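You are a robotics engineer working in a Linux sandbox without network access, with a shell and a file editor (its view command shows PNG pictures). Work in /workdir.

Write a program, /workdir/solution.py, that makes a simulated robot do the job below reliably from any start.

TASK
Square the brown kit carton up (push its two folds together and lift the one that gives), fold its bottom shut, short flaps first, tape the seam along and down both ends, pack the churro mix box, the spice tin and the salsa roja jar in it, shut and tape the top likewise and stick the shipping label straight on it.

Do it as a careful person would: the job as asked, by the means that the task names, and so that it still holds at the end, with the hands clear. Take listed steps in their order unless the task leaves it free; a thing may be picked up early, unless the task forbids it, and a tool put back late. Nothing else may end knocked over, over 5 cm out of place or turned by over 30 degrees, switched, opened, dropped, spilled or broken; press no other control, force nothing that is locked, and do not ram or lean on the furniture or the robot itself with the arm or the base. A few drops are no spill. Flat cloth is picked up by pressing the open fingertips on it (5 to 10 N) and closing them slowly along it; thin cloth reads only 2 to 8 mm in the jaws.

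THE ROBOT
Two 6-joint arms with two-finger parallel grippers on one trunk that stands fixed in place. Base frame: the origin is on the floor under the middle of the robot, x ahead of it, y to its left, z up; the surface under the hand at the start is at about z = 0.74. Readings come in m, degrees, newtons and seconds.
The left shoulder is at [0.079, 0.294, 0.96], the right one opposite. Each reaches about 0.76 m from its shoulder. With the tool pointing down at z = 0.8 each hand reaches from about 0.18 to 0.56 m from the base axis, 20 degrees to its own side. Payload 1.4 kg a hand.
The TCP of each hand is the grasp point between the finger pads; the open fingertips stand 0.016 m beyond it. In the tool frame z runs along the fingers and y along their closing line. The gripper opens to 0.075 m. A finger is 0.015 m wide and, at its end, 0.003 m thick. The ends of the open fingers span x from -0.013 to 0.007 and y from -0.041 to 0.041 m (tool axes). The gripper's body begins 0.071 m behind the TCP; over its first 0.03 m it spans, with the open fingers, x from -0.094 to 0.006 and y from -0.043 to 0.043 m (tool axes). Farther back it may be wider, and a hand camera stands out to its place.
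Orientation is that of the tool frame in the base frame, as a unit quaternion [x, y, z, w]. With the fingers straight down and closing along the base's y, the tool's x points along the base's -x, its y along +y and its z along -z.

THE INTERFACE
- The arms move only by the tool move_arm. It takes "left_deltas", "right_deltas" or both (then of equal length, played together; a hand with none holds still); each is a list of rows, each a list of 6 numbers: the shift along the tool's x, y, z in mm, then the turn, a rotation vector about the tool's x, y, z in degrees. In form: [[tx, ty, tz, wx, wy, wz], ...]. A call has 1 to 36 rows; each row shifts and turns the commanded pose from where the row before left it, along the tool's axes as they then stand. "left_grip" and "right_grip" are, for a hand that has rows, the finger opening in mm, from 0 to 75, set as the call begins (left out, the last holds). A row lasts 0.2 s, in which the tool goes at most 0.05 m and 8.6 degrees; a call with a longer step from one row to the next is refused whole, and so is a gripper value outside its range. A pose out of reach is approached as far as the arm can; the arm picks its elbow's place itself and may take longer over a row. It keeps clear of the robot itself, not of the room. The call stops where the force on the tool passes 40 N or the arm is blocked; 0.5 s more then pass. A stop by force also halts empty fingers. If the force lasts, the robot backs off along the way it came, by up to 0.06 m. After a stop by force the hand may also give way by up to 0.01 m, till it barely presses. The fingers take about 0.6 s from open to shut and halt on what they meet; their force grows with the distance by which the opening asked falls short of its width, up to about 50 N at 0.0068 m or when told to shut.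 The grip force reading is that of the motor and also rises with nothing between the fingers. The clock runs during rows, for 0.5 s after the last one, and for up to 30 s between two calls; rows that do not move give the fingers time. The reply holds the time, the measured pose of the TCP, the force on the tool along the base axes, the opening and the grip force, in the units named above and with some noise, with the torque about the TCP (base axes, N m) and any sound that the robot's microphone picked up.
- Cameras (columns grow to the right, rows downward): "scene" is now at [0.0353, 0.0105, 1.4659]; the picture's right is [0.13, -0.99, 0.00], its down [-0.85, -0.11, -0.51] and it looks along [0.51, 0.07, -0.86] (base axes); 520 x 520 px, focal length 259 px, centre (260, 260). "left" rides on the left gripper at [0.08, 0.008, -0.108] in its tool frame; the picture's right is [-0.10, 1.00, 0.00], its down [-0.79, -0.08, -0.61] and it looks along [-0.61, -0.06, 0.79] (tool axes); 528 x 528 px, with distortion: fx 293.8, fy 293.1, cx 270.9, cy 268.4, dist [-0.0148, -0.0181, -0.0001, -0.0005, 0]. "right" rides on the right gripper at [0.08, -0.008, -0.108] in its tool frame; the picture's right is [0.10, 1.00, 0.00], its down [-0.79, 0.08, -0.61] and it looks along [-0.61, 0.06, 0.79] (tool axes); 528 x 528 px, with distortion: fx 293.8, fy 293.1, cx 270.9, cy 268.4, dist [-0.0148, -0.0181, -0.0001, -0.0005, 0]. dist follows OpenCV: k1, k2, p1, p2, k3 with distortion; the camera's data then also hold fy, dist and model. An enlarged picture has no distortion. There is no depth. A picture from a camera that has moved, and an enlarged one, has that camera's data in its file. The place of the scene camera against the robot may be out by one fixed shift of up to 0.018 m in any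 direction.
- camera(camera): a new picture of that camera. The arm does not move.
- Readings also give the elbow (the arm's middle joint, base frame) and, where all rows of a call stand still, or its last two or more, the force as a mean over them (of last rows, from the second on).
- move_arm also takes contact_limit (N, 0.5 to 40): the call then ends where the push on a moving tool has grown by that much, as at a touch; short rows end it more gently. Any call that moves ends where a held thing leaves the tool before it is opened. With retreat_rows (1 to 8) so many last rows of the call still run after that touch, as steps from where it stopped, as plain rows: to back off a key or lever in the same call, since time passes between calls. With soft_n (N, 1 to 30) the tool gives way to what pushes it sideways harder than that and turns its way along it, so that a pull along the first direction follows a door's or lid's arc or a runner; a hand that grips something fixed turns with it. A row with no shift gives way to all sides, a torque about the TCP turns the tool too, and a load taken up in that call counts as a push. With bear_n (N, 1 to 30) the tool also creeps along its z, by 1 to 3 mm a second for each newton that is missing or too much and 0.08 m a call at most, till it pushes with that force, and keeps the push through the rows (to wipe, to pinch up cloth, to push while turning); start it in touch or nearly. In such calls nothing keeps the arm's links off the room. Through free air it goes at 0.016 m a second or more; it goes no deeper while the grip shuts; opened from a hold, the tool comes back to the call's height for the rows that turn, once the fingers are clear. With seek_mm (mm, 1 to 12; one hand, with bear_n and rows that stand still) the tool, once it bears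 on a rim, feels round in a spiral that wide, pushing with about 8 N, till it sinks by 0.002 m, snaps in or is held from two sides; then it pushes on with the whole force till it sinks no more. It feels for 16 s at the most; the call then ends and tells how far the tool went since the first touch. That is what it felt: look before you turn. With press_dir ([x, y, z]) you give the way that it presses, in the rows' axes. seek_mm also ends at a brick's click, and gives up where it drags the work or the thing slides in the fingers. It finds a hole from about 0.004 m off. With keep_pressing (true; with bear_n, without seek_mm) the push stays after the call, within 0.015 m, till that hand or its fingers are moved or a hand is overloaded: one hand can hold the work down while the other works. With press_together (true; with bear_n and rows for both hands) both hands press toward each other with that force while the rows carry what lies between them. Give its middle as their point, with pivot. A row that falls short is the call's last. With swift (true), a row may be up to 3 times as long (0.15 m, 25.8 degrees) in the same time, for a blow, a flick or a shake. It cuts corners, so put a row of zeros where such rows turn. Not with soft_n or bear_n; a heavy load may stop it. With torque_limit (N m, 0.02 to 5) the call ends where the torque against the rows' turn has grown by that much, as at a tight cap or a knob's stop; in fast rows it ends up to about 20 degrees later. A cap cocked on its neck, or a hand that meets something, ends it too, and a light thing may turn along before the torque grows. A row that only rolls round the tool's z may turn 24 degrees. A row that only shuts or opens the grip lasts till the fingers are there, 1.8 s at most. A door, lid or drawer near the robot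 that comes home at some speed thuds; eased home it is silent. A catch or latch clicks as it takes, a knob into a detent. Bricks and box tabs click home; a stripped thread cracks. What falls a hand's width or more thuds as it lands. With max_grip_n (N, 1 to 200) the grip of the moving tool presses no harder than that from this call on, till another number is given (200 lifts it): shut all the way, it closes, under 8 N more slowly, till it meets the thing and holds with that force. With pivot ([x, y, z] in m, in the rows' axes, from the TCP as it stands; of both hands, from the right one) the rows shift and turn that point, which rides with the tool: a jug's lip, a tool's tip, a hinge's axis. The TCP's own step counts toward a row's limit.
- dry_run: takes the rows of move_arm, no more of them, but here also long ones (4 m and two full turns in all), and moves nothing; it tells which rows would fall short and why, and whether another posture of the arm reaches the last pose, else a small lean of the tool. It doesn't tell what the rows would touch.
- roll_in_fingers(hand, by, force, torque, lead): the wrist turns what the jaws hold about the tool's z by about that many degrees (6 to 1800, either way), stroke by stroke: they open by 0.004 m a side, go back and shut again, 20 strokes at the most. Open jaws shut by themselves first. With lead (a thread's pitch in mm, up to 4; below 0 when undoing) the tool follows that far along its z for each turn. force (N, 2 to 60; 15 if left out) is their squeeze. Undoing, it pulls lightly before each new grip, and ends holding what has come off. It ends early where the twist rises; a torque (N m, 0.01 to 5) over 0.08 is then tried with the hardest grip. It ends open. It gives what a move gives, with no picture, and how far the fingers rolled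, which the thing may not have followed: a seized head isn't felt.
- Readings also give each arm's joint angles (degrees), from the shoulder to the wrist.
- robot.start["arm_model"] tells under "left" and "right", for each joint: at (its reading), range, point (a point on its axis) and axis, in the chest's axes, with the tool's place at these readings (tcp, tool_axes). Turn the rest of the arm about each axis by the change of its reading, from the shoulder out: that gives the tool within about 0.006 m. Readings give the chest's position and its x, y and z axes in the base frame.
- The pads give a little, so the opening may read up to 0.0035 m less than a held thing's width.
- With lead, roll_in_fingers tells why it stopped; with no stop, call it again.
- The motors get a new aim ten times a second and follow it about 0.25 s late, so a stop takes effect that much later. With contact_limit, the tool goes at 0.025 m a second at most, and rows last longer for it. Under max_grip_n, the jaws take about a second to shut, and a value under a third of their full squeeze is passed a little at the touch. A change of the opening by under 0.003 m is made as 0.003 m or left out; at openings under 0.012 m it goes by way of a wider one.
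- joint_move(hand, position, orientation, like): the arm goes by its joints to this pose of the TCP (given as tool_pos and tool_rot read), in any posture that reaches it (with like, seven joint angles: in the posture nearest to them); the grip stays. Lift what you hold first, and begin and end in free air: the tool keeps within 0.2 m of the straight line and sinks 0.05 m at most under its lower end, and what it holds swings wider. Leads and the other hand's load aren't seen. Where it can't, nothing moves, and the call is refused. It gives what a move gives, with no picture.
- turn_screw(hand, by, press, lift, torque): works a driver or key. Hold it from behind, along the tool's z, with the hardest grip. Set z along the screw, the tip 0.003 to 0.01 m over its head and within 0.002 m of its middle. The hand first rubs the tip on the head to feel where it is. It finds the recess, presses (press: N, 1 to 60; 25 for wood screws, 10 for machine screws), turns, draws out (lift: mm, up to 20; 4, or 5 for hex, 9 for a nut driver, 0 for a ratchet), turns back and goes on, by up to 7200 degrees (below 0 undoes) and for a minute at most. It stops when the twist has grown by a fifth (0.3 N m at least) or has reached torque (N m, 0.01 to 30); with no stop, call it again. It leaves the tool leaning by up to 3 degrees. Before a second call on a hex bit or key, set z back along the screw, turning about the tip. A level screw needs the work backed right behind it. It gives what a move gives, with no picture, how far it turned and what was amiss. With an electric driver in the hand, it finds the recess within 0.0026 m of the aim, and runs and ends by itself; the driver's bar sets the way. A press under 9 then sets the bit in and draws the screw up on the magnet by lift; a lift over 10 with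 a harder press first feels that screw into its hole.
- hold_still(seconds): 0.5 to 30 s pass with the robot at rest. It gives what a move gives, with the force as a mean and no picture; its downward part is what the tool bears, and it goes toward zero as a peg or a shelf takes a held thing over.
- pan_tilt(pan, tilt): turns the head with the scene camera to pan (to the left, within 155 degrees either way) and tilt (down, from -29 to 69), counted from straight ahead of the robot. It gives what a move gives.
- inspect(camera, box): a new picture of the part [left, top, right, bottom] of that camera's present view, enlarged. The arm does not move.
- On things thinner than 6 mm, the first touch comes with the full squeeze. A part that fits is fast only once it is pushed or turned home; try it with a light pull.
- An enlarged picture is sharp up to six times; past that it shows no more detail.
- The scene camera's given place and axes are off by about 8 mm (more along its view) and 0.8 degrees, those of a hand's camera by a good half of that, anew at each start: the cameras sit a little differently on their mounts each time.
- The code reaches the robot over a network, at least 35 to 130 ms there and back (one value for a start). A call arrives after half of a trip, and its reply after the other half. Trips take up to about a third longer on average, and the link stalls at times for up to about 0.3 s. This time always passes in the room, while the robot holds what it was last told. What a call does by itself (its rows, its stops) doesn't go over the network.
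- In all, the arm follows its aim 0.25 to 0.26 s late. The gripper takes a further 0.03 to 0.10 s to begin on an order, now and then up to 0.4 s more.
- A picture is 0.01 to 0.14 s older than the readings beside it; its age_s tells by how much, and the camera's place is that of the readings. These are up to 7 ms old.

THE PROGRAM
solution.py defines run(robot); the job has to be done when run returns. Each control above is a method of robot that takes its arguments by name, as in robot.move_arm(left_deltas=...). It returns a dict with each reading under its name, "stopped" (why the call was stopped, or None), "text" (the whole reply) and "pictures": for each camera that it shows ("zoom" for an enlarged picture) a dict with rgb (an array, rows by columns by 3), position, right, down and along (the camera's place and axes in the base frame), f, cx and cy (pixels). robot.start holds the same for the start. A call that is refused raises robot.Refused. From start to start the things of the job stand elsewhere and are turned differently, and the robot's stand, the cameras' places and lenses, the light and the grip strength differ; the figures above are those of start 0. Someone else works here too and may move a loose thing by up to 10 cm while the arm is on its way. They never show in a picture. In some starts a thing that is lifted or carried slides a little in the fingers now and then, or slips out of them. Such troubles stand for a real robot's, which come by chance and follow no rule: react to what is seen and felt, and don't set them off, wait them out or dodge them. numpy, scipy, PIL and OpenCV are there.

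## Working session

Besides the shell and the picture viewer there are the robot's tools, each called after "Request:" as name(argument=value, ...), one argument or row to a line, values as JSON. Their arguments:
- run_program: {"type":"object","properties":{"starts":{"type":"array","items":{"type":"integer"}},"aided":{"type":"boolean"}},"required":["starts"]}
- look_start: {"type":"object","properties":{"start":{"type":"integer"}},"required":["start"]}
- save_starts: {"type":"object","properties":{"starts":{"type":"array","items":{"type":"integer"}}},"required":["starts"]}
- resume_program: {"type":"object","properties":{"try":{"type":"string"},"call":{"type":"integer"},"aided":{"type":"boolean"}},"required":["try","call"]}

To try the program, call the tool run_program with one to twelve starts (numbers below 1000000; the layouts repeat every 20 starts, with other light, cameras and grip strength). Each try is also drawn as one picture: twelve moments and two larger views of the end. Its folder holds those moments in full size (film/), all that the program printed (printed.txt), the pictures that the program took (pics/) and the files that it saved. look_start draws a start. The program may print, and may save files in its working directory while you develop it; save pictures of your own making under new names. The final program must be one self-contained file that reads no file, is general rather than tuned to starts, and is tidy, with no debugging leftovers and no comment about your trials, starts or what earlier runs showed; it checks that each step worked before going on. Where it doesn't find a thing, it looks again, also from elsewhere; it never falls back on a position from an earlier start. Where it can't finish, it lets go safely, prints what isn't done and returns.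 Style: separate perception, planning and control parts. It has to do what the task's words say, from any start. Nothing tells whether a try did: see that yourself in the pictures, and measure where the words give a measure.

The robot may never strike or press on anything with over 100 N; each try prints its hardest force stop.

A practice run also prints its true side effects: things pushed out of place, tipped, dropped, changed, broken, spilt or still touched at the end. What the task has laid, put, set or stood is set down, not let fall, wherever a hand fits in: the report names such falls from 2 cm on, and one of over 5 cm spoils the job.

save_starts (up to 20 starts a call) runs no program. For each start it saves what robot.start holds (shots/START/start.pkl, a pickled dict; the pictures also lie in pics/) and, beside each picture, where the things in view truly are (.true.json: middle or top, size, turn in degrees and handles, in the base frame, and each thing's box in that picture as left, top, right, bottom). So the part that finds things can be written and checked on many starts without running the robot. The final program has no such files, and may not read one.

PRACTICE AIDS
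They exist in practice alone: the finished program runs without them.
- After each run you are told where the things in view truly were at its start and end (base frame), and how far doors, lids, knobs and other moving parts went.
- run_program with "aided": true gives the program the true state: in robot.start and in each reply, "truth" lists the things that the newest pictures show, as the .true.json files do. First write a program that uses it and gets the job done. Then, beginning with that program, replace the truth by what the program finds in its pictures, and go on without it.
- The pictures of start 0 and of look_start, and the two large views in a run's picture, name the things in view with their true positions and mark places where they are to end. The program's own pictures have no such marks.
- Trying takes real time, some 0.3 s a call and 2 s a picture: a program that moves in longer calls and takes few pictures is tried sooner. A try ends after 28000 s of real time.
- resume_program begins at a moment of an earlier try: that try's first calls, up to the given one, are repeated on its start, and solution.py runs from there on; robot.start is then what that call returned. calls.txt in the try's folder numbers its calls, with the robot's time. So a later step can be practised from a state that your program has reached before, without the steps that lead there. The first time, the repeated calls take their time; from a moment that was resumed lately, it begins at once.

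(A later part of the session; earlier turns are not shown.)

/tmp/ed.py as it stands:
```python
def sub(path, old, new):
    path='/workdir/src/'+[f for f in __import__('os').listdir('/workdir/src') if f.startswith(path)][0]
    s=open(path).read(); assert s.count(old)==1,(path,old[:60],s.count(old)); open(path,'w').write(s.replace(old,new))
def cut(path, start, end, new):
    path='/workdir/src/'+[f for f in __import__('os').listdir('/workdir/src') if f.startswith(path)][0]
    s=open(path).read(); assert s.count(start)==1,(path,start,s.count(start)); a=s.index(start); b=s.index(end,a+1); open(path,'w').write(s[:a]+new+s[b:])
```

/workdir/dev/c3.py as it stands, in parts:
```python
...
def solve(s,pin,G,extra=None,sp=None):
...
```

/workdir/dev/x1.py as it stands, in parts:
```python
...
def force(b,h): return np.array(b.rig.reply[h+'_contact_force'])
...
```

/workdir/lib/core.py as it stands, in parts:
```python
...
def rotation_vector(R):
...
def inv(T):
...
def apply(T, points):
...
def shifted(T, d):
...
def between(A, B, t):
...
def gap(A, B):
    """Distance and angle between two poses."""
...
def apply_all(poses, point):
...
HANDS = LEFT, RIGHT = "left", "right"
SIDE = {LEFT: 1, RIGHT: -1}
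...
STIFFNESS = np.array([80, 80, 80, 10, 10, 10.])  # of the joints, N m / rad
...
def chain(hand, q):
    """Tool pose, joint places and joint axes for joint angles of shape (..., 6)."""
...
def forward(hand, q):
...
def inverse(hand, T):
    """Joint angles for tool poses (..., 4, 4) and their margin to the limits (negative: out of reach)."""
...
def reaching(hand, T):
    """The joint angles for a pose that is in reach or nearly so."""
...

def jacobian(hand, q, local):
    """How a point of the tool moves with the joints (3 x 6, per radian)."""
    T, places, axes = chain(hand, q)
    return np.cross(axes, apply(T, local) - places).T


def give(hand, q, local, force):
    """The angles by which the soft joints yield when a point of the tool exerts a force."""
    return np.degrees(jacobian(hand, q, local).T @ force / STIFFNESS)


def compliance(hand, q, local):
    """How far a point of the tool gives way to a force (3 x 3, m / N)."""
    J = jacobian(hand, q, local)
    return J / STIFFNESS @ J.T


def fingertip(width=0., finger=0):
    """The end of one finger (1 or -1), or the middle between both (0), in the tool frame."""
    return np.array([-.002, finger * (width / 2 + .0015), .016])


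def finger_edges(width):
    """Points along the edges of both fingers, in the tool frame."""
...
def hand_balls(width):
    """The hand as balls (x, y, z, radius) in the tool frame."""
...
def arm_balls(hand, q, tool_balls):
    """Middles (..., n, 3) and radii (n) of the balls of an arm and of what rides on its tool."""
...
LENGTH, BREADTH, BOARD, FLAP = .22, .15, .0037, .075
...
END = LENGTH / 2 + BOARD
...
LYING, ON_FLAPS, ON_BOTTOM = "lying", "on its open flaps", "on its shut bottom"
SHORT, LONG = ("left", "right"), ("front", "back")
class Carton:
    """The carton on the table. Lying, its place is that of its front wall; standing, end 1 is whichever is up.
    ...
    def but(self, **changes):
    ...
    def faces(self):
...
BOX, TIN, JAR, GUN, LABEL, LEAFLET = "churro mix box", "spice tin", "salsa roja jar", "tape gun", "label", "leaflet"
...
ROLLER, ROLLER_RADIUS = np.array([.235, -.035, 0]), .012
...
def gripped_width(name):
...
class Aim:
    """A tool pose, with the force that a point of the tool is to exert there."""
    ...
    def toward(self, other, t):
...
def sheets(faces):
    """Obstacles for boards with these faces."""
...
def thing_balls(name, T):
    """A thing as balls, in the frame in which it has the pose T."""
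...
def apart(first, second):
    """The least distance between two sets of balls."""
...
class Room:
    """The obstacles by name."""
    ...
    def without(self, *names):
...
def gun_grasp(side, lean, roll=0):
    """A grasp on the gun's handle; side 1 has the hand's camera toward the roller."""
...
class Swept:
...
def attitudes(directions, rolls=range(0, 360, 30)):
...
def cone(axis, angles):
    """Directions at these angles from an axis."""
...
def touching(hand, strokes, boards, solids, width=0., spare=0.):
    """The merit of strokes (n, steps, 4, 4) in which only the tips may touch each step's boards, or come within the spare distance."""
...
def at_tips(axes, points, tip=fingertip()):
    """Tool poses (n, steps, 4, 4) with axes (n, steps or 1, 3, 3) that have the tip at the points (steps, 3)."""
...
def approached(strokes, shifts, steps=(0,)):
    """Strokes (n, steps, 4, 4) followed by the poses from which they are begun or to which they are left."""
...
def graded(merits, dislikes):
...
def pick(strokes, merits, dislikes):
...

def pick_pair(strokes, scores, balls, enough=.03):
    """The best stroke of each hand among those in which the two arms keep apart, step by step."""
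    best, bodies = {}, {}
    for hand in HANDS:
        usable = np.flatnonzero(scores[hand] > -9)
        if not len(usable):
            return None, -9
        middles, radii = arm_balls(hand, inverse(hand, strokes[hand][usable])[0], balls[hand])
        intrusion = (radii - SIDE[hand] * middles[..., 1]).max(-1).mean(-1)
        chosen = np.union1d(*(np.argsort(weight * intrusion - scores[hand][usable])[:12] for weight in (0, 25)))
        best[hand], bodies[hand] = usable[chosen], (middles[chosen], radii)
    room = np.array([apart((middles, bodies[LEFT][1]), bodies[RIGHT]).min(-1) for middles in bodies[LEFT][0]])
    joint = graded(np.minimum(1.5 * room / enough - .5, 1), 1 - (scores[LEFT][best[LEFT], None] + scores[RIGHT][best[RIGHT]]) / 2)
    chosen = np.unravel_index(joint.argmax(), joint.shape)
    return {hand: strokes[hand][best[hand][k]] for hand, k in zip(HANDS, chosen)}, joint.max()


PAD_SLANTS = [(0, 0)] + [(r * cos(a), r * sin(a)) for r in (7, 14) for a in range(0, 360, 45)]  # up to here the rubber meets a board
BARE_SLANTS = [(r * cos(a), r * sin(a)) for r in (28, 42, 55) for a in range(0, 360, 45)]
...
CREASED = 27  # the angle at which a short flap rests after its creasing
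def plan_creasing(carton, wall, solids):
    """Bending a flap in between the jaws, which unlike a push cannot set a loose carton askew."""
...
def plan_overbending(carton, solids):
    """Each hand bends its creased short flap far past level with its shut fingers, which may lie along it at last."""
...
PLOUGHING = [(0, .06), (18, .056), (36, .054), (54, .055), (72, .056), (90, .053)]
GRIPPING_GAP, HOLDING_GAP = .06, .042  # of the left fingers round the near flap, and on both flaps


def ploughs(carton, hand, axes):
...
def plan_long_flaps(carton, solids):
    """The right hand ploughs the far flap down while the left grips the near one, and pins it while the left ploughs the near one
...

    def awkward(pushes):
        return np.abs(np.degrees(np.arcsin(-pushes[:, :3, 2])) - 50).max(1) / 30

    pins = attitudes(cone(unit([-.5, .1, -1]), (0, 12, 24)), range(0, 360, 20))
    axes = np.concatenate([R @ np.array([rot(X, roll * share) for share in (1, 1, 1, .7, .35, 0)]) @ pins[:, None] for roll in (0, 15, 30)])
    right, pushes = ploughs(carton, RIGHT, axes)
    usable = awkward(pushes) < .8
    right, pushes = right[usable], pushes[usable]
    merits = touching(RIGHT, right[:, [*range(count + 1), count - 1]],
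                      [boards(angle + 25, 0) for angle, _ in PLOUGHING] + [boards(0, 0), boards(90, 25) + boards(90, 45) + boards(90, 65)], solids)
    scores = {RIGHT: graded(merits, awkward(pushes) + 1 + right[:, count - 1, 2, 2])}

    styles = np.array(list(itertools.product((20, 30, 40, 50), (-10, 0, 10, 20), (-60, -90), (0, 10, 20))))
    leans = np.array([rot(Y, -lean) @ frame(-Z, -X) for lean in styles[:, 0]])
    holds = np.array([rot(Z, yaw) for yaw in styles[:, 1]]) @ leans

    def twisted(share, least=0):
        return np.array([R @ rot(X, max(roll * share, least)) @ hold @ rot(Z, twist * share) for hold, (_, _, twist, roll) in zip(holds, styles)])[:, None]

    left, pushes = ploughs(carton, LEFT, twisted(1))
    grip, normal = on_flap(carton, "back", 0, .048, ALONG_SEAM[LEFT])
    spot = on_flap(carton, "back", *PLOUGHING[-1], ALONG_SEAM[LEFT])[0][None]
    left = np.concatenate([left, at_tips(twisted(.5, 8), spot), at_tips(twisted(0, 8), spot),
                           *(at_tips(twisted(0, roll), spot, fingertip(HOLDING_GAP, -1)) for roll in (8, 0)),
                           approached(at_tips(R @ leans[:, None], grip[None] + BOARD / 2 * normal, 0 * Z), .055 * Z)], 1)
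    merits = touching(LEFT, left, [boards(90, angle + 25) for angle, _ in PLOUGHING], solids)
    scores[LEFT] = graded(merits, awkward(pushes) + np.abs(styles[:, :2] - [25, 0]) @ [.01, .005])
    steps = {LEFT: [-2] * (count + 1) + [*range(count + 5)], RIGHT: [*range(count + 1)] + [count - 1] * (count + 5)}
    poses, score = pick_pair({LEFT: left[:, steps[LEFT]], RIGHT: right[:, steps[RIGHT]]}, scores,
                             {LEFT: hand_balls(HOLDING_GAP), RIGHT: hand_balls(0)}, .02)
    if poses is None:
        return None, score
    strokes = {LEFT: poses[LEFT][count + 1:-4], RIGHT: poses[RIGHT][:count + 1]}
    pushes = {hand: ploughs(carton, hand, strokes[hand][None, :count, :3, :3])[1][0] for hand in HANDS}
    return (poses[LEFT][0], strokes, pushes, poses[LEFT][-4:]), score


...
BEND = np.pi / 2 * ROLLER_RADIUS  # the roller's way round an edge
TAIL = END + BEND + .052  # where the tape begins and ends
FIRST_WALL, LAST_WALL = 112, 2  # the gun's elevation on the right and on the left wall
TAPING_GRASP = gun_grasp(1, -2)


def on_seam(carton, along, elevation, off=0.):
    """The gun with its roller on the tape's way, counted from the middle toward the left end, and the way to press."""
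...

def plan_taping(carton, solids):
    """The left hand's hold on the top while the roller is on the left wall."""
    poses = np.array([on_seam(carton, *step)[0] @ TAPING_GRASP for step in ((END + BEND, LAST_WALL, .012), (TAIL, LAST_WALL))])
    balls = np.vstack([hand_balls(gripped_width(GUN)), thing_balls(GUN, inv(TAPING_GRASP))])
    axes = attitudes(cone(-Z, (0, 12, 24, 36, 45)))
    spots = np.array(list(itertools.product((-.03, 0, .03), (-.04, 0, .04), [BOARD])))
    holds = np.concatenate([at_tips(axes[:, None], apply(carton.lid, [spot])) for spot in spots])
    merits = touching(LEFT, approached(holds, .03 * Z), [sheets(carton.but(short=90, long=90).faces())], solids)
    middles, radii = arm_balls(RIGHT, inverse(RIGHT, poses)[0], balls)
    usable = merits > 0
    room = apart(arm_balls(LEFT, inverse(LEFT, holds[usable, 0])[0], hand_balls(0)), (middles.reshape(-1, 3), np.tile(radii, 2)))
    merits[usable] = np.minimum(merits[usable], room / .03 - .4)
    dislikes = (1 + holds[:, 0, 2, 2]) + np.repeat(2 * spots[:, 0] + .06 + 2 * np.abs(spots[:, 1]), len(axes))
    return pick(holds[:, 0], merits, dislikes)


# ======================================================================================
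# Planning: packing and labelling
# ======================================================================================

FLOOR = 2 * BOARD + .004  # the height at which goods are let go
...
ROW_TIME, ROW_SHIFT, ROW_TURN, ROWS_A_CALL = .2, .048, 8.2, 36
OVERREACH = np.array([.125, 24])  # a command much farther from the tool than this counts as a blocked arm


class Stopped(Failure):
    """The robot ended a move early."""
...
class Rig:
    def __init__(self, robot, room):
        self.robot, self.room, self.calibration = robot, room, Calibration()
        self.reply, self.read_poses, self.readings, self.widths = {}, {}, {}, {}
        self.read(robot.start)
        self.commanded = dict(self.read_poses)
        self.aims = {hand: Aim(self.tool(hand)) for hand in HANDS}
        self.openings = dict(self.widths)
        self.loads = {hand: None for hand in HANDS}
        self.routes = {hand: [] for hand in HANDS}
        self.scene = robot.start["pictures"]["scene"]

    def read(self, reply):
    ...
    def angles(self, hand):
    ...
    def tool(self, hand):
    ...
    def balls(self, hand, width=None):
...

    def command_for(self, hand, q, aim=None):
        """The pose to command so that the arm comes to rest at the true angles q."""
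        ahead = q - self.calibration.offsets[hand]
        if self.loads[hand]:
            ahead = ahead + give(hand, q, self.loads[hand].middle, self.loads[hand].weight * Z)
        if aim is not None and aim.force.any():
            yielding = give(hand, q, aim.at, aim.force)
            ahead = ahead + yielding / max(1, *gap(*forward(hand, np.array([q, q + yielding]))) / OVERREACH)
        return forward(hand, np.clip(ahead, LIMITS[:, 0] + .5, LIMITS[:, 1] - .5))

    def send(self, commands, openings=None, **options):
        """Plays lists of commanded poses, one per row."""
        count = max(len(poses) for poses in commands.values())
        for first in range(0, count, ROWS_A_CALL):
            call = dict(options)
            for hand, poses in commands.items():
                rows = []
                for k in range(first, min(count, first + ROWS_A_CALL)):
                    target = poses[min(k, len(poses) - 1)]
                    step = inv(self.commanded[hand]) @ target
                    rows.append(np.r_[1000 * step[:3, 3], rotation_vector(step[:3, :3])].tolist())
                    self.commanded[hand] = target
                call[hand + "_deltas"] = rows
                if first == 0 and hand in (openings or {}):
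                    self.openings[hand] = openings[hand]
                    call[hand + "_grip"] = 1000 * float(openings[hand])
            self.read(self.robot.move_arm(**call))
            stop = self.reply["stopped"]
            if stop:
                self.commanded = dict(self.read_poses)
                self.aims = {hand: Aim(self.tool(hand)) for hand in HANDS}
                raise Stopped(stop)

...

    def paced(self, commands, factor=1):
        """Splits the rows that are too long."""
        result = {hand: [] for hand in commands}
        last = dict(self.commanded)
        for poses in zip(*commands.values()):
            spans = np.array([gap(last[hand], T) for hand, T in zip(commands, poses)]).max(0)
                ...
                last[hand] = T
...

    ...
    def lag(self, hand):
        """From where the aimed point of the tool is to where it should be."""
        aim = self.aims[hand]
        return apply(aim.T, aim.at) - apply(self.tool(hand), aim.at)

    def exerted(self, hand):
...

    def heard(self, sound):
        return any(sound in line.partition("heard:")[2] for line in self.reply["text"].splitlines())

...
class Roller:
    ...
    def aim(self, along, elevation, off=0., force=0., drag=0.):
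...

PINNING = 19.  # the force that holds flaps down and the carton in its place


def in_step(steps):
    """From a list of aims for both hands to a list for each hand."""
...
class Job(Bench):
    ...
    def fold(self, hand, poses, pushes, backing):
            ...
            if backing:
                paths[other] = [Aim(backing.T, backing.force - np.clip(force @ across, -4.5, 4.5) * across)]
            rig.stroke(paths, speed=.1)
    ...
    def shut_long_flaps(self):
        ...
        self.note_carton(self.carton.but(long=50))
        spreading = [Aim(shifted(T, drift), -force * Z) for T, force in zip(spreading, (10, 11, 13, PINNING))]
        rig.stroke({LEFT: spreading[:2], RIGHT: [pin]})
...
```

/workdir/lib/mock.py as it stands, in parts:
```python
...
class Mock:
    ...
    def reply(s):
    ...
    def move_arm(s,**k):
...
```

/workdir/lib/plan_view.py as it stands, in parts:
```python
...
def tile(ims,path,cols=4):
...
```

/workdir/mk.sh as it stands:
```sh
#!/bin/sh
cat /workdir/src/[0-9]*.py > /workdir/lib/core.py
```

```bash
cd /workdir; cat > /tmp/e2.py <<'EOF'
exec(open('/tmp/ed.py').read())
cut('10','def jacobian(','def compliance(','''def jacobian(hand, q, local):
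    """How a point of the tool moves with the joints (..., 3, 6), per radian."""
    T, places, axes = chain(hand, q)
    return np.swapaxes(np.cross(axes, apply_all(T, local)[..., None, :] - places), -1, -2)


def give(hand, q, local, force):
    """The angles by which the soft joints yield when a point of the tool exerts a force."""
    return np.degrees((jacobian(hand, q, local) * np.asarray(force)[..., None]).sum(-2) / STIFFNESS)


def straining(hand, q, local, force):
    """The give for as much of a force as the arm can exert without counting as blocked, and that share of the force."""
    yielding = give(hand, q, local, force)
    A, B = forward(hand, q), forward(hand, q + yielding)
    distance = np.linalg.norm(A[..., :3, 3] - B[..., :3, 3], axis=-1)
    angle = np.degrees(np.arccos(np.clip(((A * B)[..., :3, :3].sum((-1, -2)) - 1) / 2, -1, 1)))
    excess = np.max([distance / .135, angle / 24, (distance - .0027 * np.linalg.norm(force, axis=-1)) / .07], 0)
    share = 1 / np.maximum(excess, 1)
    return share[..., None] * yielding, share


''')
sub('60','''OVERREACH = np.array([.125, 24])  # a command much farther from the tool than this counts as a blocked arm
''','')
sub('60','''    def command_for(self, hand, q, aim=None):
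        """The pose to command so that the arm comes to rest at the true angles q."""''','''    def command_for(self, hand, q, aim=None, share=1.):
        """The pose to command so that the arm comes to rest at the true angles q, with a share of the aim's force."""''')
sub('60','''            yielding = give(hand, q, aim.at, aim.force)
            ahead = ahead + yielding / max(1, *gap(*forward(hand, np.array([q, q + yielding]))) / OVERREACH)
''','''            ahead = ahead + share * straining(hand, q, aim.at, aim.force)[0]
''')
cut('60','    def send(','    def paced(','''    def rows(self, hand, poses):
        steps = [inv(a) @ b for a, b in zip([self.commanded[hand], *poses], poses)]
        return [np.r_[1000 * step[:3, 3], rotation_vector(step[:3, :3])].tolist() for step in steps]

    def send(self, commands, openings=None, **options):
        """Plays equally long lists of commanded poses, one per row."""
        for first in range(0, max(len(poses) for poses in commands.values()), ROWS_A_CALL):
            call = dict(options)
            for hand, poses in commands.items():
                poses = poses[first:first + ROWS_A_CALL]
                call[hand + "_deltas"], self.commanded[hand] = self.rows(hand, poses), poses[-1]
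                if first == 0 and hand in (openings or {}):
                    self.openings[hand] = openings[hand]
                    call[hand + "_grip"] = 1000 * float(openings[hand])
            self.read(self.robot.move_arm(**call))
            stop = self.reply["stopped"]
            if stop:
                self.commanded = dict(self.read_poses)
                self.aims = {hand: Aim(self.tool(hand)) for hand in HANDS}
                raise Stopped(stop)

    def crowded(self, commands, openings):
        """Whether the robot would cut the rows short because the poses commanded for its arms meet."""
        bodies = [arm_balls(hand, inverse(hand, np.array(commands.get(hand, [self.commanded[hand]])))[0],
                            hand_balls(max(self.widths[hand], openings.get(hand, 0)))) for hand in HANDS]
        if apart(*bodies).min() > .007:
            return False
        rows = {hand + "_deltas": self.rows(hand, poses[::-1 - len(poses) // 12][::-1]) for hand, poses in commands.items()}
        return "other arm" in self.robot.dry_run(**rows)["text"]

    def along(self, paths, share, speed, turning):
        """The commands, row by row, that take the hands through their aims with a share of the forces."""
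        commands = {hand: [] for hand in paths}
        last, aims = dict(self.commanded), dict(self.aims)

        def command(hand, aim):
            return self.command_for(hand, reaching(hand, aim.T), aim, share)

        for k in range(max(len(path) for path in paths.values())):
            goals = {hand: path[min(k, len(path) - 1)] for hand, path in paths.items()}
            ends = {hand: command(hand, aim) for hand, aim in goals.items()}
            spans = np.array([gap(last[hand], ends[hand]) for hand in paths]).max(0)
            count = max(1, int(np.ceil((spans / [speed, turning]).max() / ROW_TIME - .1)))
            for hand in paths:
                drift = inv(command(hand, aims[hand])) @ last[hand]
                for t in np.arange(1, count + 1) / count:
                    commands[hand].append(command(hand, aims[hand].toward(goals[hand], t)) @ between(drift, np.eye(4), t))
            last.update(ends)
            aims.update(goals)
        return commands

    def stroke(self, paths, speed=.12, turning=35, openings=None, wait=0., **options):
        """Takes the hands through their lists of aims or poses, in step and in straight lines."""
        paths = {hand: [a if isinstance(a, Aim) else Aim(a) for a in path] for hand, path in paths.items()}
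        pressing = {hand: [aim] for hand, aim in self.aims.items() if aim.force.any()}
        for share in (1, .88, .76, .64, .5, 1):
            commands = self.along(paths if share == 1 else {**pressing, **paths}, share, speed, turning)
            if not self.crowded(commands, openings or {}):
                break
        self.aims.update({hand: path[-1] for hand, path in paths.items()})
        self.shares.update(dict.fromkeys(commands, share))
        rest = round(wait / ROW_TIME)
        self.send(self.paced({hand: poses + poses[-1:] * rest for hand, poses in commands.items()}), openings, **options)

''')
sub('60','''        self.openings = dict(self.widths)
''','''        self.shares = dict.fromkeys(HANDS, 1.)  # of the aims' forces
        self.openings = dict(self.widths)
''')
sub('60','''        aim = self.aims[hand]
        return aim.force + np.linalg.solve(compliance(hand, self.angles(hand), aim.at), self.lag(hand))
''','''        aim, q = self.aims[hand], self.angles(hand)
        share = self.shares[hand] * straining(hand, q, aim.at, aim.force)[1]
        return share * aim.force + np.linalg.solve(compliance(hand, q, aim.at), self.lag(hand))
''')
sub('60','''    def heard(self''','''    def lift_off(self, hand, height=.04):
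        """Ends a downward press where the hand has come to be, so that it drags nothing along."""
        here = shifted(self.aims[hand].T, -self.lag(hand) * [1, 1, 0])
        self.stroke({hand: [here, shifted(here, height * Z)]}, speed=.15)

    def heard(self''')
EOF
python /tmp/e2.py; ./mk.sh; grep -n "snap" runs/051_start*/trace.txt | cut -c1-200; cat dev/m5.py; grep -n "def " lib/mock.py
```

```text
runs/051_start0/trace.txt:187:266 400s wrapd/bear/stroke R lag[-9 1 -42] F[6 -2 -2] w22 | [316 -186 866] -83 90 c88 [90 93 90 92] heard: snap 
runs/051_start12/trace.txt:273:366 547s wrapd/glide/stroke R lag[-43 21 22] F[7 0 0] w22 | [327 -185 866] -85 90 c89 [90 91 90 92] heard: snap 
runs/051_start3/trace.txt:121:187 309s wrapd/bear/stroke R lag[-2 -3 -2] F[1 -0 3] w22 | [352 -156 866] -83 90 c87 [90 92 90 92] heard: snap, rip 
runs/051_start3/trace.txt:138:204 349s seal/put/travel R lag[3 1 3] F[7 7 -5] w22 | [352 -161 866] -83 90 c87 [90 92 90 92] heard: snap 
runs/051_start7/trace.txt:166:229 375s wrapd/glide/stroke R lag[-47 18 6] F[6 -1 -2] w22 | [320 -171 866] -87 90 c88 [90 91 90 91] heard: snap 
import sys;sys.path.insert(0,'lib')
from core import *
import time
S=Room().without()
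for stance in (ON_FLAPS,ON_BOTTOM):
  for place in [(.425,-.165,-82),(.425,-.095,-85),(.4,-.035,-90),(.37,-.035,-90),(.4,-.1,-80),(.4,-.04,-78),(.37,-.1,-70),(.4,-.16,-75),(.37,-.05,-68),(.47,-.165,-82),(.47,-.05,-85)]:
    c=Carton(place,stance);t=time.time();out=[]
    for wall in SHORT:
        (h,p),s=plan_creasing(c,wall,S);out.append('%s %5.2f bend %2.0f'%(h[0],s,gap(p[0],p[3])[1]));c=c.but(short=np.where(np.equal(SHORT,wall),CREASED,c.short)) if 0 else c.but(short=(CREASED,0))
    print(stance[7:11],place,out,'over %.2f'%plan_overbending(c,S)[1],'long %.2f'%plan_long_flaps(c.but(short=90),S)[1],'%.1fs'%(time.time()-t))
8:    def __init__(s,lay):
14:    def tick(s):
16:    def reply(s):
25:    def real(s,h):
29:    def move_arm(s,**k):
50:    def joint_move(s,hand,position,orientation,like): s.tick();s.t+=1;s.T[hand]=pose(position,Rotation.from_quat(orientation).as_matrix());return s.reply()
51:    def hold_still(s,seconds): s.tick();assert .5<=seconds<=30;s.t+=seconds;return s.reply()
52:    def pan_tilt(s,**k): s.tick();s.t+=1;return s.reply()
53:    def camera(s,camera):
56:    def inspect(s,camera,box):
60:    def shot(s,T,f):
62:        def pr(P): p=(np.asarray(P,float)-T[:3,3])@T[:3,:3];return p[...,:2]/np.maximum(p[...,2:],.02)*f+259.5,p[...,2]
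63:        def face(F,col,bias=0):
```

```bash
cd /workdir; cat > /tmp/e3.py <<'EOF'
exec(open('/tmp/ed.py').read())
cut('54','def pick_pair(','PAD_SLANTS =','''def strained(hand, poses, forces):
    """The joint angles that are commanded for the fingertips to exert the forces, and the share of each that they then exert."""
    q = inverse(hand, poses)[0]
    yielding, share = straining(hand, q, fingertip(), forces)
    return q + yielding, share


STRAINED_SLACK = .012  # the robot keeps the commanded postures apart as well, but they need less room


def pick_pair(strokes, scores, balls, enough=.03, forces=None):
    """The best stroke of each hand among those in which the two arms keep apart, step by step."""
    best, bodies = {}, {}
    for hand in HANDS:
        usable = np.flatnonzero(scores[hand] > -9)
        if not len(usable):
            return None, -9
        poses = strokes[hand][usable]
        q = np.stack([inverse(hand, poses)[0]] + ([strained(hand, poses, forces[hand][usable])[0]] if forces else []), 1)
        middles, radii = arm_balls(hand, q, balls[hand])
        intrusion = (radii - SIDE[hand] * middles[..., 1]).max(-1).mean((1, 2))
        chosen = np.union1d(*(np.argsort(weight * intrusion - scores[hand][usable])[:12] for weight in (0, 25)))
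        best[hand], bodies[hand] = usable[chosen], (middles[chosen], radii)
    slack = STRAINED_SLACK * np.arange(1 + bool(forces))
    room = np.array([(apart((middles, bodies[LEFT][1]), bodies[RIGHT]).min(-1) + slack).min(-1) for middles in bodies[LEFT][0]])
    joint = graded(np.minimum(1.5 * room / enough - .5, 1), 1 - (scores[LEFT][best[LEFT], None] + scores[RIGHT][best[RIGHT]]) / 2)
    chosen = np.unravel_index(joint.argmax(), joint.shape)
    return {hand: strokes[hand][best[hand][k]] for hand, k in zip(HANDS, chosen)}, joint.max()


''')
sub('54','''GRIPPING_GAP, HOLDING_GAP = .06, .042  # of the left fingers round the near flap, and on both flaps
''','''GRIPPING_GAP, HOLDING_GAP = .06, .042  # of the left fingers round the near flap, and on both flaps
PINNING, BACKING = 19., 4.5  # the forces that hold the flaps down, and the carton against a push
''')
sub('80','''PINNING = 19.  # the force that holds flaps down and the carton in its place


''','')
sub('54','''    def awkward(pushes):
        return np.abs(np.degrees(np.arcsin(-pushes[:, :3, 2])) - 50).max(1) / 30
''','''    def awkward(pushes):
        return np.abs(np.degrees(np.arcsin(-pushes[:, :3, 2])) - 50).max(1) / 30

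    def weak(hand, poses):
        return 5 * (1 - strained(hand, poses, -PINNING * Z)[1])

    def steady(strokes, *forces):
        return np.broadcast_to(forces, (len(strokes), len(forces), 3))
''')
sub('54','''    scores = {RIGHT: graded(merits, awkward(pushes) + 1 + right[:, count - 1, 2, 2])}
''','''    scores = {RIGHT: graded(merits, awkward(pushes) + 1 + right[:, count - 1, 2, 2] + weak(RIGHT, right[:, count - 1]))}
    forces = {RIGHT: np.concatenate([10 * pushes, steady(right, 0 * Z, *[R @ [0, -BACKING, -PINNING]] * count, *[-PINNING * Z] * 5)], 1)}
''')
sub('54','itertools.product((20, 30, 40, 50), (-10, 0, 10, 20), (-60, -90), (0, 10, 20))','itertools.product((10, 20, 28, 36, 45), (-10, 0, 10, 20), (-60, -90), (0, 10, 20))')
sub('54','''    scores[LEFT] = graded(merits, awkward(pushes) + np.abs(styles[:, :2] - [25, 0]) @ [.01, .005])
''','''    scores[LEFT] = graded(merits, awkward(pushes) + np.abs(styles[:, :2] - [20, 0]) @ [.01, .005] + weak(LEFT, left[:, count + 4]))
    forces[LEFT] = np.concatenate([steady(left, *[R @ [0, BACKING, -4]] * (count + 1)), 10 * pushes, steady(left, 0 * Z, *np.outer(SPREADING, -Z))], 1)
''')
sub('54','''{LEFT: hand_balls(HOLDING_GAP), RIGHT: hand_balls(0)}, .02)''','''{LEFT: hand_balls(HOLDING_GAP), RIGHT: hand_balls(0)}, .02, forces)''')
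sub('54','''PINNING, BACKING = 19., 4.5  # the forces that hold the flaps down, and the carton against a push
''','''PINNING, BACKING = 19., 4.5  # the forces that hold the flaps down, and the carton against a push
SPREADING = 10, 11, 13, PINNING
''')
sub('80','zip(spreading, (10, 11, 13, PINNING))','zip(spreading, SPREADING)')
sub('80','np.clip(force @ across, -4.5, 4.5)','np.clip(force @ across, -BACKING, BACKING)')
EOF
python /tmp/e3.py; ./mk.sh; cat > dev/m8.py <<'EOF'
import sys;sys.path.insert(0,'lib')
from core import *
import time
np.set_printoptions(precision=2,suppress=True,linewidth=200)
S=Room().without()
def sh(h,T,F): return strained(h,T,F)[1]*np.linalg.norm(F)
for stance in (ON_FLAPS,ON_BOTTOM):
  for place in [(.425,-.165,-82),(.44,-.15,-85),(.41,-.18,-78),(.425,-.135,-82),(.425,-.1,-82),(.47,-.165,-82),(.47,-.13,-82)]:
    c=Carton(place,stance,short=90);t=time.time()
    p,s=plan_long_flaps(c,S)
    if p is None: print(stance[7:11],place,'none');continue
    g,st,pu,sp=p;pin=st[RIGHT][-2];hold=sp[-1]
    qL=strained(LEFT,sp,np.outer(SPREADING,-Z))[0];qR=strained(RIGHT,pin,-19*Z)[0]
    v=apart(arm_balls(LEFT,qL,hand_balls(.042)),arm_balls(RIGHT,qR,hand_balls(0)))
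    print(stance[7:11],place,'%.2f'%s,'pin z',pin[:3,2]@c.lid[:3,:3],'F%.0f'%sh(RIGHT,pin,-19*Z),'hold z',hold[:3,2]@c.lid[:3,:3],'F%.0f'%sh(LEFT,hold,-19*Z),'virt',(v*1e3).round(),'%.1fs'%(time.time()-t))
EOF
python dev/m8.py
```

```text
open (0.425, -0.165, -82) 0.69 pin z [-0.45  0.09 -0.89] F19 hold z [ 0.59 -0.   -0.81] F19 virt [74. 84. 84. 88.] 0.9s
open (0.44, -0.15, -85) 0.70 pin z [-0.45  0.09 -0.89] F19 hold z [ 0.58  0.1  -0.81] F19 virt [81. 79. 89. 96.] 0.7s
open (0.41, -0.18, -78) 0.68 pin z [-0.45  0.09 -0.89] F19 hold z [ 0.58 -0.1  -0.81] F19 virt [73. 80. 74. 77.] 1.0s
open (0.425, -0.135, -82) 0.72 pin z [-0.51  0.28 -0.82] F19 hold z [ 0.47 -0.   -0.88] F19 virt [58. 64. 69. 79.] 1.3s
open (0.425, -0.1, -82) 0.72 pin z [-0.51  0.28 -0.82] F19 hold z [ 0.47 -0.   -0.88] F19 virt [60. 65. 69. 79.] 1.3s
open (0.47, -0.165, -82) 0.40 pin z [-0.45  0.09 -0.89] F19 hold z [ 0.7  -0.12 -0.71] F17 virt [58. 76. 82. 93.] 0.7s
open (0.47, -0.13, -82) 0.67 pin z [-0.46  0.29 -0.84] F19 hold z [ 0.59 -0.   -0.81] F19 virt [68. 73. 79. 94.] 0.8s
shut (0.425, -0.165, -82) 0.72 pin z [-0.51  0.28 -0.82] F19 hold z [ 0.47 -0.   -0.88] F19 virt [62. 69. 76. 84.] 0.8s
shut (0.44, -0.15, -85) 0.72 pin z [-0.51  0.28 -0.82] F19 hold z [ 0.47  0.   -0.88] F19 virt [62. 69. 75. 87.] 1.0s
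shut (0.41, -0.18, -78) 0.72 pin z [-0.51  0.28 -0.82] F19 hold z [ 0.47  0.   -0.88] F19 virt [64. 70. 76. 76.] 1.4s
shut (0.425, -0.135, -82) 0.72 pin z [-0.51  0.28 -0.82] F19 hold z [ 0.47 -0.   -0.88] F19 virt [63. 70. 76. 89.] 1.7s
shut (0.425, -0.1, -82) 0.72 pin z [-0.51  0.28 -0.82] F19 hold z [ 0.47 -0.   -0.88] F19 virt [65. 71. 77. 89.] 1.3s
shut (0.47, -0.165, -82) 0.65 pin z [-0.51  0.28 -0.82] F19 hold z [ 0.44  0.16 -0.88] F19 virt [77. 74. 82. 87.] 0.9s
shut (0.47, -0.13, -82) 0.72 pin z [-0.51  0.28 -0.82] F19 hold z [ 0.47 -0.   -0.88] F19 virt [62. 68. 74. 86.] 0.9s
```

```bash
cd /workdir; cat > /tmp/e4.py <<'EOF'
exec(open('/tmp/ed.py').read())
cut('54','def plan_taping(','    return pick(holds[:, 0]','''def plan_taping(carton, solids):
    """The left hand's hold on the top while the roller is on the left wall."""
    steps = [on_seam(carton, *step) for step in ((END + BEND, LAST_WALL, .012), (END + BEND + .012, LAST_WALL), (TAIL, LAST_WALL))]
    q = inverse(RIGHT, np.array([gun @ TAPING_GRASP for gun, _ in steps]))[0]
    pressing = q + straining(RIGHT, q, apply(inv(TAPING_GRASP), ROLLER), (LAYING + 1) * steps[-1][1])[0]
    bare = hand_balls(gripped_width(GUN))
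    bodies = arm_balls(RIGHT, q, np.vstack([bare, thing_balls(GUN, inv(TAPING_GRASP))])), arm_balls(RIGHT, np.vstack([q, pressing]), bare)
    axes = attitudes(cone(-Z, (0, 12, 20, 30, 40)))
    spots = np.array(list(itertools.product((-.03, 0, .03), (-.04, 0, .04), [BOARD])))
    holds = np.concatenate([at_tips(axes[:, None], apply(carton.lid, [spot])) for spot in spots])
    merits = touching(LEFT, approached(holds, .03 * Z), [sheets(carton.but(short=90, long=90).faces())], solids)
    holds, spots, merits = holds[merits > 0], spots.repeat(len(axes), 0)[merits > 0], merits[merits > 0]
    if not len(holds):
        return None, -9
    commanded, share = strained(LEFT, holds[:, 0], -HOLDING * Z)
    rooms = [apart(arm_balls(LEFT, left, hand_balls(0)), (middles.reshape(-1, 3), np.tile(radii, len(middles))))
             for left, (middles, radii) in zip((inverse(LEFT, holds[:, 0])[0], commanded), bodies)]
    merits = np.minimum(merits, np.minimum(rooms[0], rooms[1] + STRAINED_SLACK) / .03 - .4)
    dislikes = 2 * (1 + holds[:, 0, 2, 2]) + 2 * spots[:, 0] + .06 + 2 * np.abs(spots[:, 1]) + 3 * (1 - share)
''')
sub('54','''TAPING_GRASP = gun_grasp(1, -2)
''','''TAPING_GRASP = gun_grasp(1, -2)
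LAYING, HOLDING = 6.5, 15.  # the forces with which tape is rolled on, and the carton held against that
''')
EOF
python /tmp/e4.py; ./mk.sh; cat > dev/m9.py <<'EOF'
import sys;sys.path.insert(0,'lib')
from core import *
import time
np.set_printoptions(precision=2,suppress=True,linewidth=200)
S=Room().without()
for stance in (ON_FLAPS,ON_BOTTOM):
  for place in [(.425,-.165,-82),(.44,-.15,-85),(.41,-.18,-78),(.40,-.17,-88),(.425,-.135,-82),(.425,-.1,-82),(.47,-.165,-82),(.47,-.13,-90)]:
    c=Carton(place,stance,short=90,long=90);t=time.time()
    T,s=plan_taping(c,S)
    if T is None: print(place,'none');continue
    L=inv(c.lid)@T;q=inverse(RIGHT,on_seam(c,TAIL,LAST_WALL)[0]@TAPING_GRASP)[0];y=straining(RIGHT,q,apply(inv(TAPING_GRASP),ROLLER),7.5*c.lid[:3,0])[0]
    qL,sh=strained(LEFT,T,-15*Z)
    ms=[inverse(RIGHT,on_seam(c,a,e)[0]@TAPING_GRASP)[1] for a,e in ((-TAIL,112),(-.1,100),(-.02,92),(.02,68),(.06,40),(.095,2),(TAIL,2),(TAIL+.015,65))]
    print(stance[7:11],place,'%.2f'%s,apply(L,fingertip())[:2],'z',L[:3,2],'x',L[:3,0],'%.2f'%sh,'virt %.0f'%(1e3*apart(arm_balls(LEFT,qL,hand_balls(0)),arm_balls(RIGHT,q+y,hand_balls(.021)))),np.round(ms))
EOF
python dev/m9.py
```

```text
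open (0.425, -0.165, -82) -0.16 [-0.03 -0.04] z [ 0.3   0.4  -0.87] x [ 0.44 -0.86 -0.24] 1.00 virt 38 [29. 36. 36. 43. 35. 28. 26. 37.]
open (0.44, -0.15, -85) 0.47 [-0.03 -0.04] z [ 0.28  0.41 -0.87] x [ 0.49 -0.84 -0.24] 1.00 virt 45 [27. 36. 38. 48. 34. 27. 26. 35.]
open (0.41, -0.18, -78) -0.67 [-0.03 -0.04] z [ 0.45  0.46 -0.77] x [-0.1  -0.83 -0.55] 0.92 virt 28 [32. 37. 34. 38. 38. 25. 19. 36.]
open (0.4, -0.17, -88) 0.17 [-0.03 -0.04] z [ 0.5  -0.   -0.87] x [-0.43  0.87 -0.25] 1.00 virt 31 [19. 30. 32. 42. 28. 22. 21. 29.]
open (0.425, -0.135, -82) 0.03 [-0.03 -0.04] z [ 0.46  0.2  -0.87] x [-0.41  0.91 -0.01] 0.99 virt 23 [26. 36. 37. 47. 33. 27. 25. 35.]
open (0.425, -0.1, -82) 0.32 [-0.03 -0.04] z [ 0.46  0.2  -0.87] x [-0.41  0.91 -0.01] 1.00 virt 39 [24. 35. 39. 44. 31. 25. 24. 32.]
open (0.47, -0.165, -82) 0.03 [-0.03 -0.04] z [ 0.3   0.4  -0.87] x [ 0.44 -0.86 -0.24] 1.00 virt 39 [34. 44. 42. 49. 41. 30. 30. 38.]
open (0.47, -0.13, -90) 0.73 [-0.03  0.  ] z [ 0.24  0.44 -0.87] x [ 0.56 -0.79 -0.24] 1.00 virt 68 [26. 38. 43. 44. 32. 26. 24. 33.]
shut (0.425, -0.165, -82) 0.59 [-0.03 -0.04] z [ 0.46  0.2  -0.87] x [-0.04 -0.97 -0.25] 1.00 virt 45 [11. 24. 22. 31. 29. 21. 20. 19.]
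shut (0.44, -0.15, -85) 0.80 [-0.03 -0.04] z [ 0.18  0.29 -0.94] x [ 0.52 -0.84 -0.16] 1.00 virt 53 [10. 24. 25. 37. 32. 27. 26. 23.]
shut (0.41, -0.18, -78) 0.43 [-0.03 -0.04] z [ 0.49 -0.09 -0.87] x [-0.28  0.93 -0.25] 0.99 virt 34 [11. 25. 20. 25. 26. 13. 11. 16.]
shut (0.4, -0.17, -88) 0.71 [-0.03  0.  ] z [ 0.5  -0.   -0.87] x [-0.43  0.87 -0.25] 0.99 virt 46 [ 8. 16. 17. 30. 28. 22. 21. 19.]
shut (0.425, -0.135, -82) 0.67 [-0.03 -0.04] z [ 0.33  0.08 -0.94] x [-0.66  0.73 -0.17] 1.00 virt 37 [10. 22. 23. 35. 31. 26. 25. 22.]
shut (0.425, -0.1, -82) 0.68 [-0.03 -0.04] z [ 0.06  0.2  -0.98] x [-0.26  0.95  0.17] 1.00 virt 39 [10. 22. 26. 39. 31. 25. 24. 25.]
shut (0.47, -0.165, -82) 0.65 [-0.03 -0.04] z [ 0.46  0.2  -0.87] x [-0.04 -0.97 -0.25] 1.00 virt 52 [14. 32. 30. 38. 31. 24. 23. 22.]
shut (0.47, -0.13, -90) 0.80 [-0.03 -0.04] z [ 0.15  0.31 -0.94] x [ 0.59 -0.79 -0.16] 1.00 virt 68 [10. 26. 31. 40. 32. 26. 14. 29.]
```

```bash
cd /workdir; cat > dev/m10.py <<'EOF'
import sys;sys.path.insert(0,'lib')
from core import *
S=Room().without()
stance=(ON_FLAPS,ON_BOTTOM)[int(sys.argv[1])]
for x in (.41,.44,.47):
  for y in (-.17,-.135,-.1):
    out=[]
    for yaw in (-96,-89,-82,-75):
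      c=Carton((x,y,yaw),stance,short=90,long=90)
      m=min(inverse(RIGHT,on_seam(c,a,e,o)[0]@TAPING_GRASP)[1] for a,e,o in ((-TAIL,112,.035),(-TAIL,112,0),(-.1,100,0),(-.02,92,0),(.06,40,0),(.095,2,0),(TAIL,2,.012),(TAIL+.015,65,.05)))
      u=c.but(short=0,long=0)
      cr=min(plan_creasing(u,w,S)[1] for w in SHORT);ov=plan_overbending(u.but(short=CREASED),S)[1]
      out.append('m%3.0f t%4.1f l%4.1f s%4.1f'%(m,plan_taping(c,S)[1],plan_long_flaps(c.but(long=0),S)[1],min(cr,ov)))
    print(x,'%.3f'%y,' | '.join(out),flush=True)
EOF
(python dev/m10.py 0 > /tmp/a0 &) ; python dev/m10.py 1 > /tmp/a1; sleep 8; cat /tmp/a0; echo; cat /tmp/a1
```

```text
0.41 -0.170 m 14 t 0.4 l 0.7 s-0.1 | m 19 t 0.3 l 0.7 s-0.0 | m 24 t-0.4 l 0.7 s-0.1 | m 20 t-0.8 l 0.7 s-0.1
0.41 -0.135 m 11 t 0.9 l 0.7 s-0.2 | m 17 t 0.6 l 0.7 s 0.0 | m 23 t-0.1 l 0.7 s-0.1 | m 26 t-1.2 l 0.7 s-0.1
0.41 -0.100 m-31 t 0.9 l 0.7 s-0.3 | m 14 t 0.8 l 0.7 s-0.3 | m 21 t 0.0 l 0.7 s-0.1 | m 26 t-9.0 l 0.7 s 0.1
0.44 -0.170 m 18 t 0.4 l 0.6 s-1.0 | m 24 t 0.4 l 0.7 s-0.9 | m 27 t-0.2 l 0.7 s-0.4 | m 21 t-0.6 l 0.7 s-0.2
0.44 -0.135 m -3 t 0.8 l 0.7 s-0.3 | m 22 t 0.8 l 0.7 s-0.2 | m 26 t 0.2 l 0.7 s-0.1 | m 28 t-0.7 l 0.7 s-0.2
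0.44 -0.100 m-42 t 0.8 l 0.7 s-0.8 | m  2 t 0.9 l 0.7 s-0.3 | m 25 t 0.6 l 0.7 s-0.2 | m 29 t-0.9 l 0.7 s-0.1
0.47 -0.170 m 19 t 0.2 l 0.2 s-9.0 | m 27 t 0.1 l 0.3 s-9.0 | m 30 t-0.1 l 0.4 s-1.1 | m 23 t-0.7 l 0.2 s-1.5
0.47 -0.135 m-24 t 0.7 l 0.7 s-9.0 | m 24 t 0.7 l 0.7 s-0.9 | m 29 t 0.6 l 0.7 s-0.4 | m 30 t-0.2 l 0.4 s-0.3
0.47 -0.100 m-55 t 0.8 l 0.7 s-0.9 | m-19 t 0.8 l 0.7 s-0.7 | m 27 t 0.7 l 0.7 s-0.6 | m 30 t-0.1 l 0.7 s-0.2

0.41 -0.170 m  4 t 0.8 l 0.7 s 0.1 | m  8 t 0.8 l 0.7 s 0.1 | m 10 t 0.5 l 0.7 s 0.2 | m 12 t 0.4 l 0.7 s 0.3
0.41 -0.135 m -2 t 0.9 l 0.7 s 0.0 | m  8 t 0.9 l 0.7 s 0.1 | m  9 t 0.5 l 0.7 s 0.2 | m 11 t 0.0 l 0.7 s 0.3
0.41 -0.100 m-42 t 1.0 l 0.7 s-0.2 | m -3 t 1.0 l 0.7 s 0.1 | m  9 t 0.4 l 0.7 s 0.2 | m 11 t-0.9 l 0.7 s 0.2
0.44 -0.170 m  8 t 0.7 l 0.7 s 0.1 | m 10 t 0.8 l 0.7 s 0.1 | m 12 t 0.7 l 0.7 s 0.1 | m 13 t 0.4 l 0.7 s 0.1
0.44 -0.135 m-22 t 0.9 l 0.7 s 0.1 | m  9 t 0.9 l 0.7 s 0.1 | m 11 t 0.8 l 0.7 s 0.2 | m 14 t 0.5 l 0.7 s 0.3
0.44 -0.100 m-53 t 1.0 l 0.7 s-0.2 | m-20 t 1.0 l 0.7 s 0.1 | m 10 t 0.9 l 0.7 s 0.2 | m 13 t 0.1 l 0.7 s 0.2
0.47 -0.170 m  7 t 0.6 l 0.5 s-0.8 | m 11 t 0.6 l 0.5 s-0.2 | m 14 t 0.7 l 0.6 s 0.1 | m 15 t 0.4 l 0.6 s-0.1
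0.47 -0.135 m-35 t 0.8 l 0.7 s 0.1 | m 11 t 0.8 l 0.7 s 0.1 | m 13 t 0.8 l 0.7 s 0.1 | m 17 t 0.6 l 0.7 s-0.0
0.47 -0.100 m-65 t 0.8 l 0.7 s-0.3 | m-31 t 0.9 l 0.7 s 0.1 | m 13 t 0.9 l 0.7 s 0.2 | m 16 t 0.7 l 0.7 s 0.1
```

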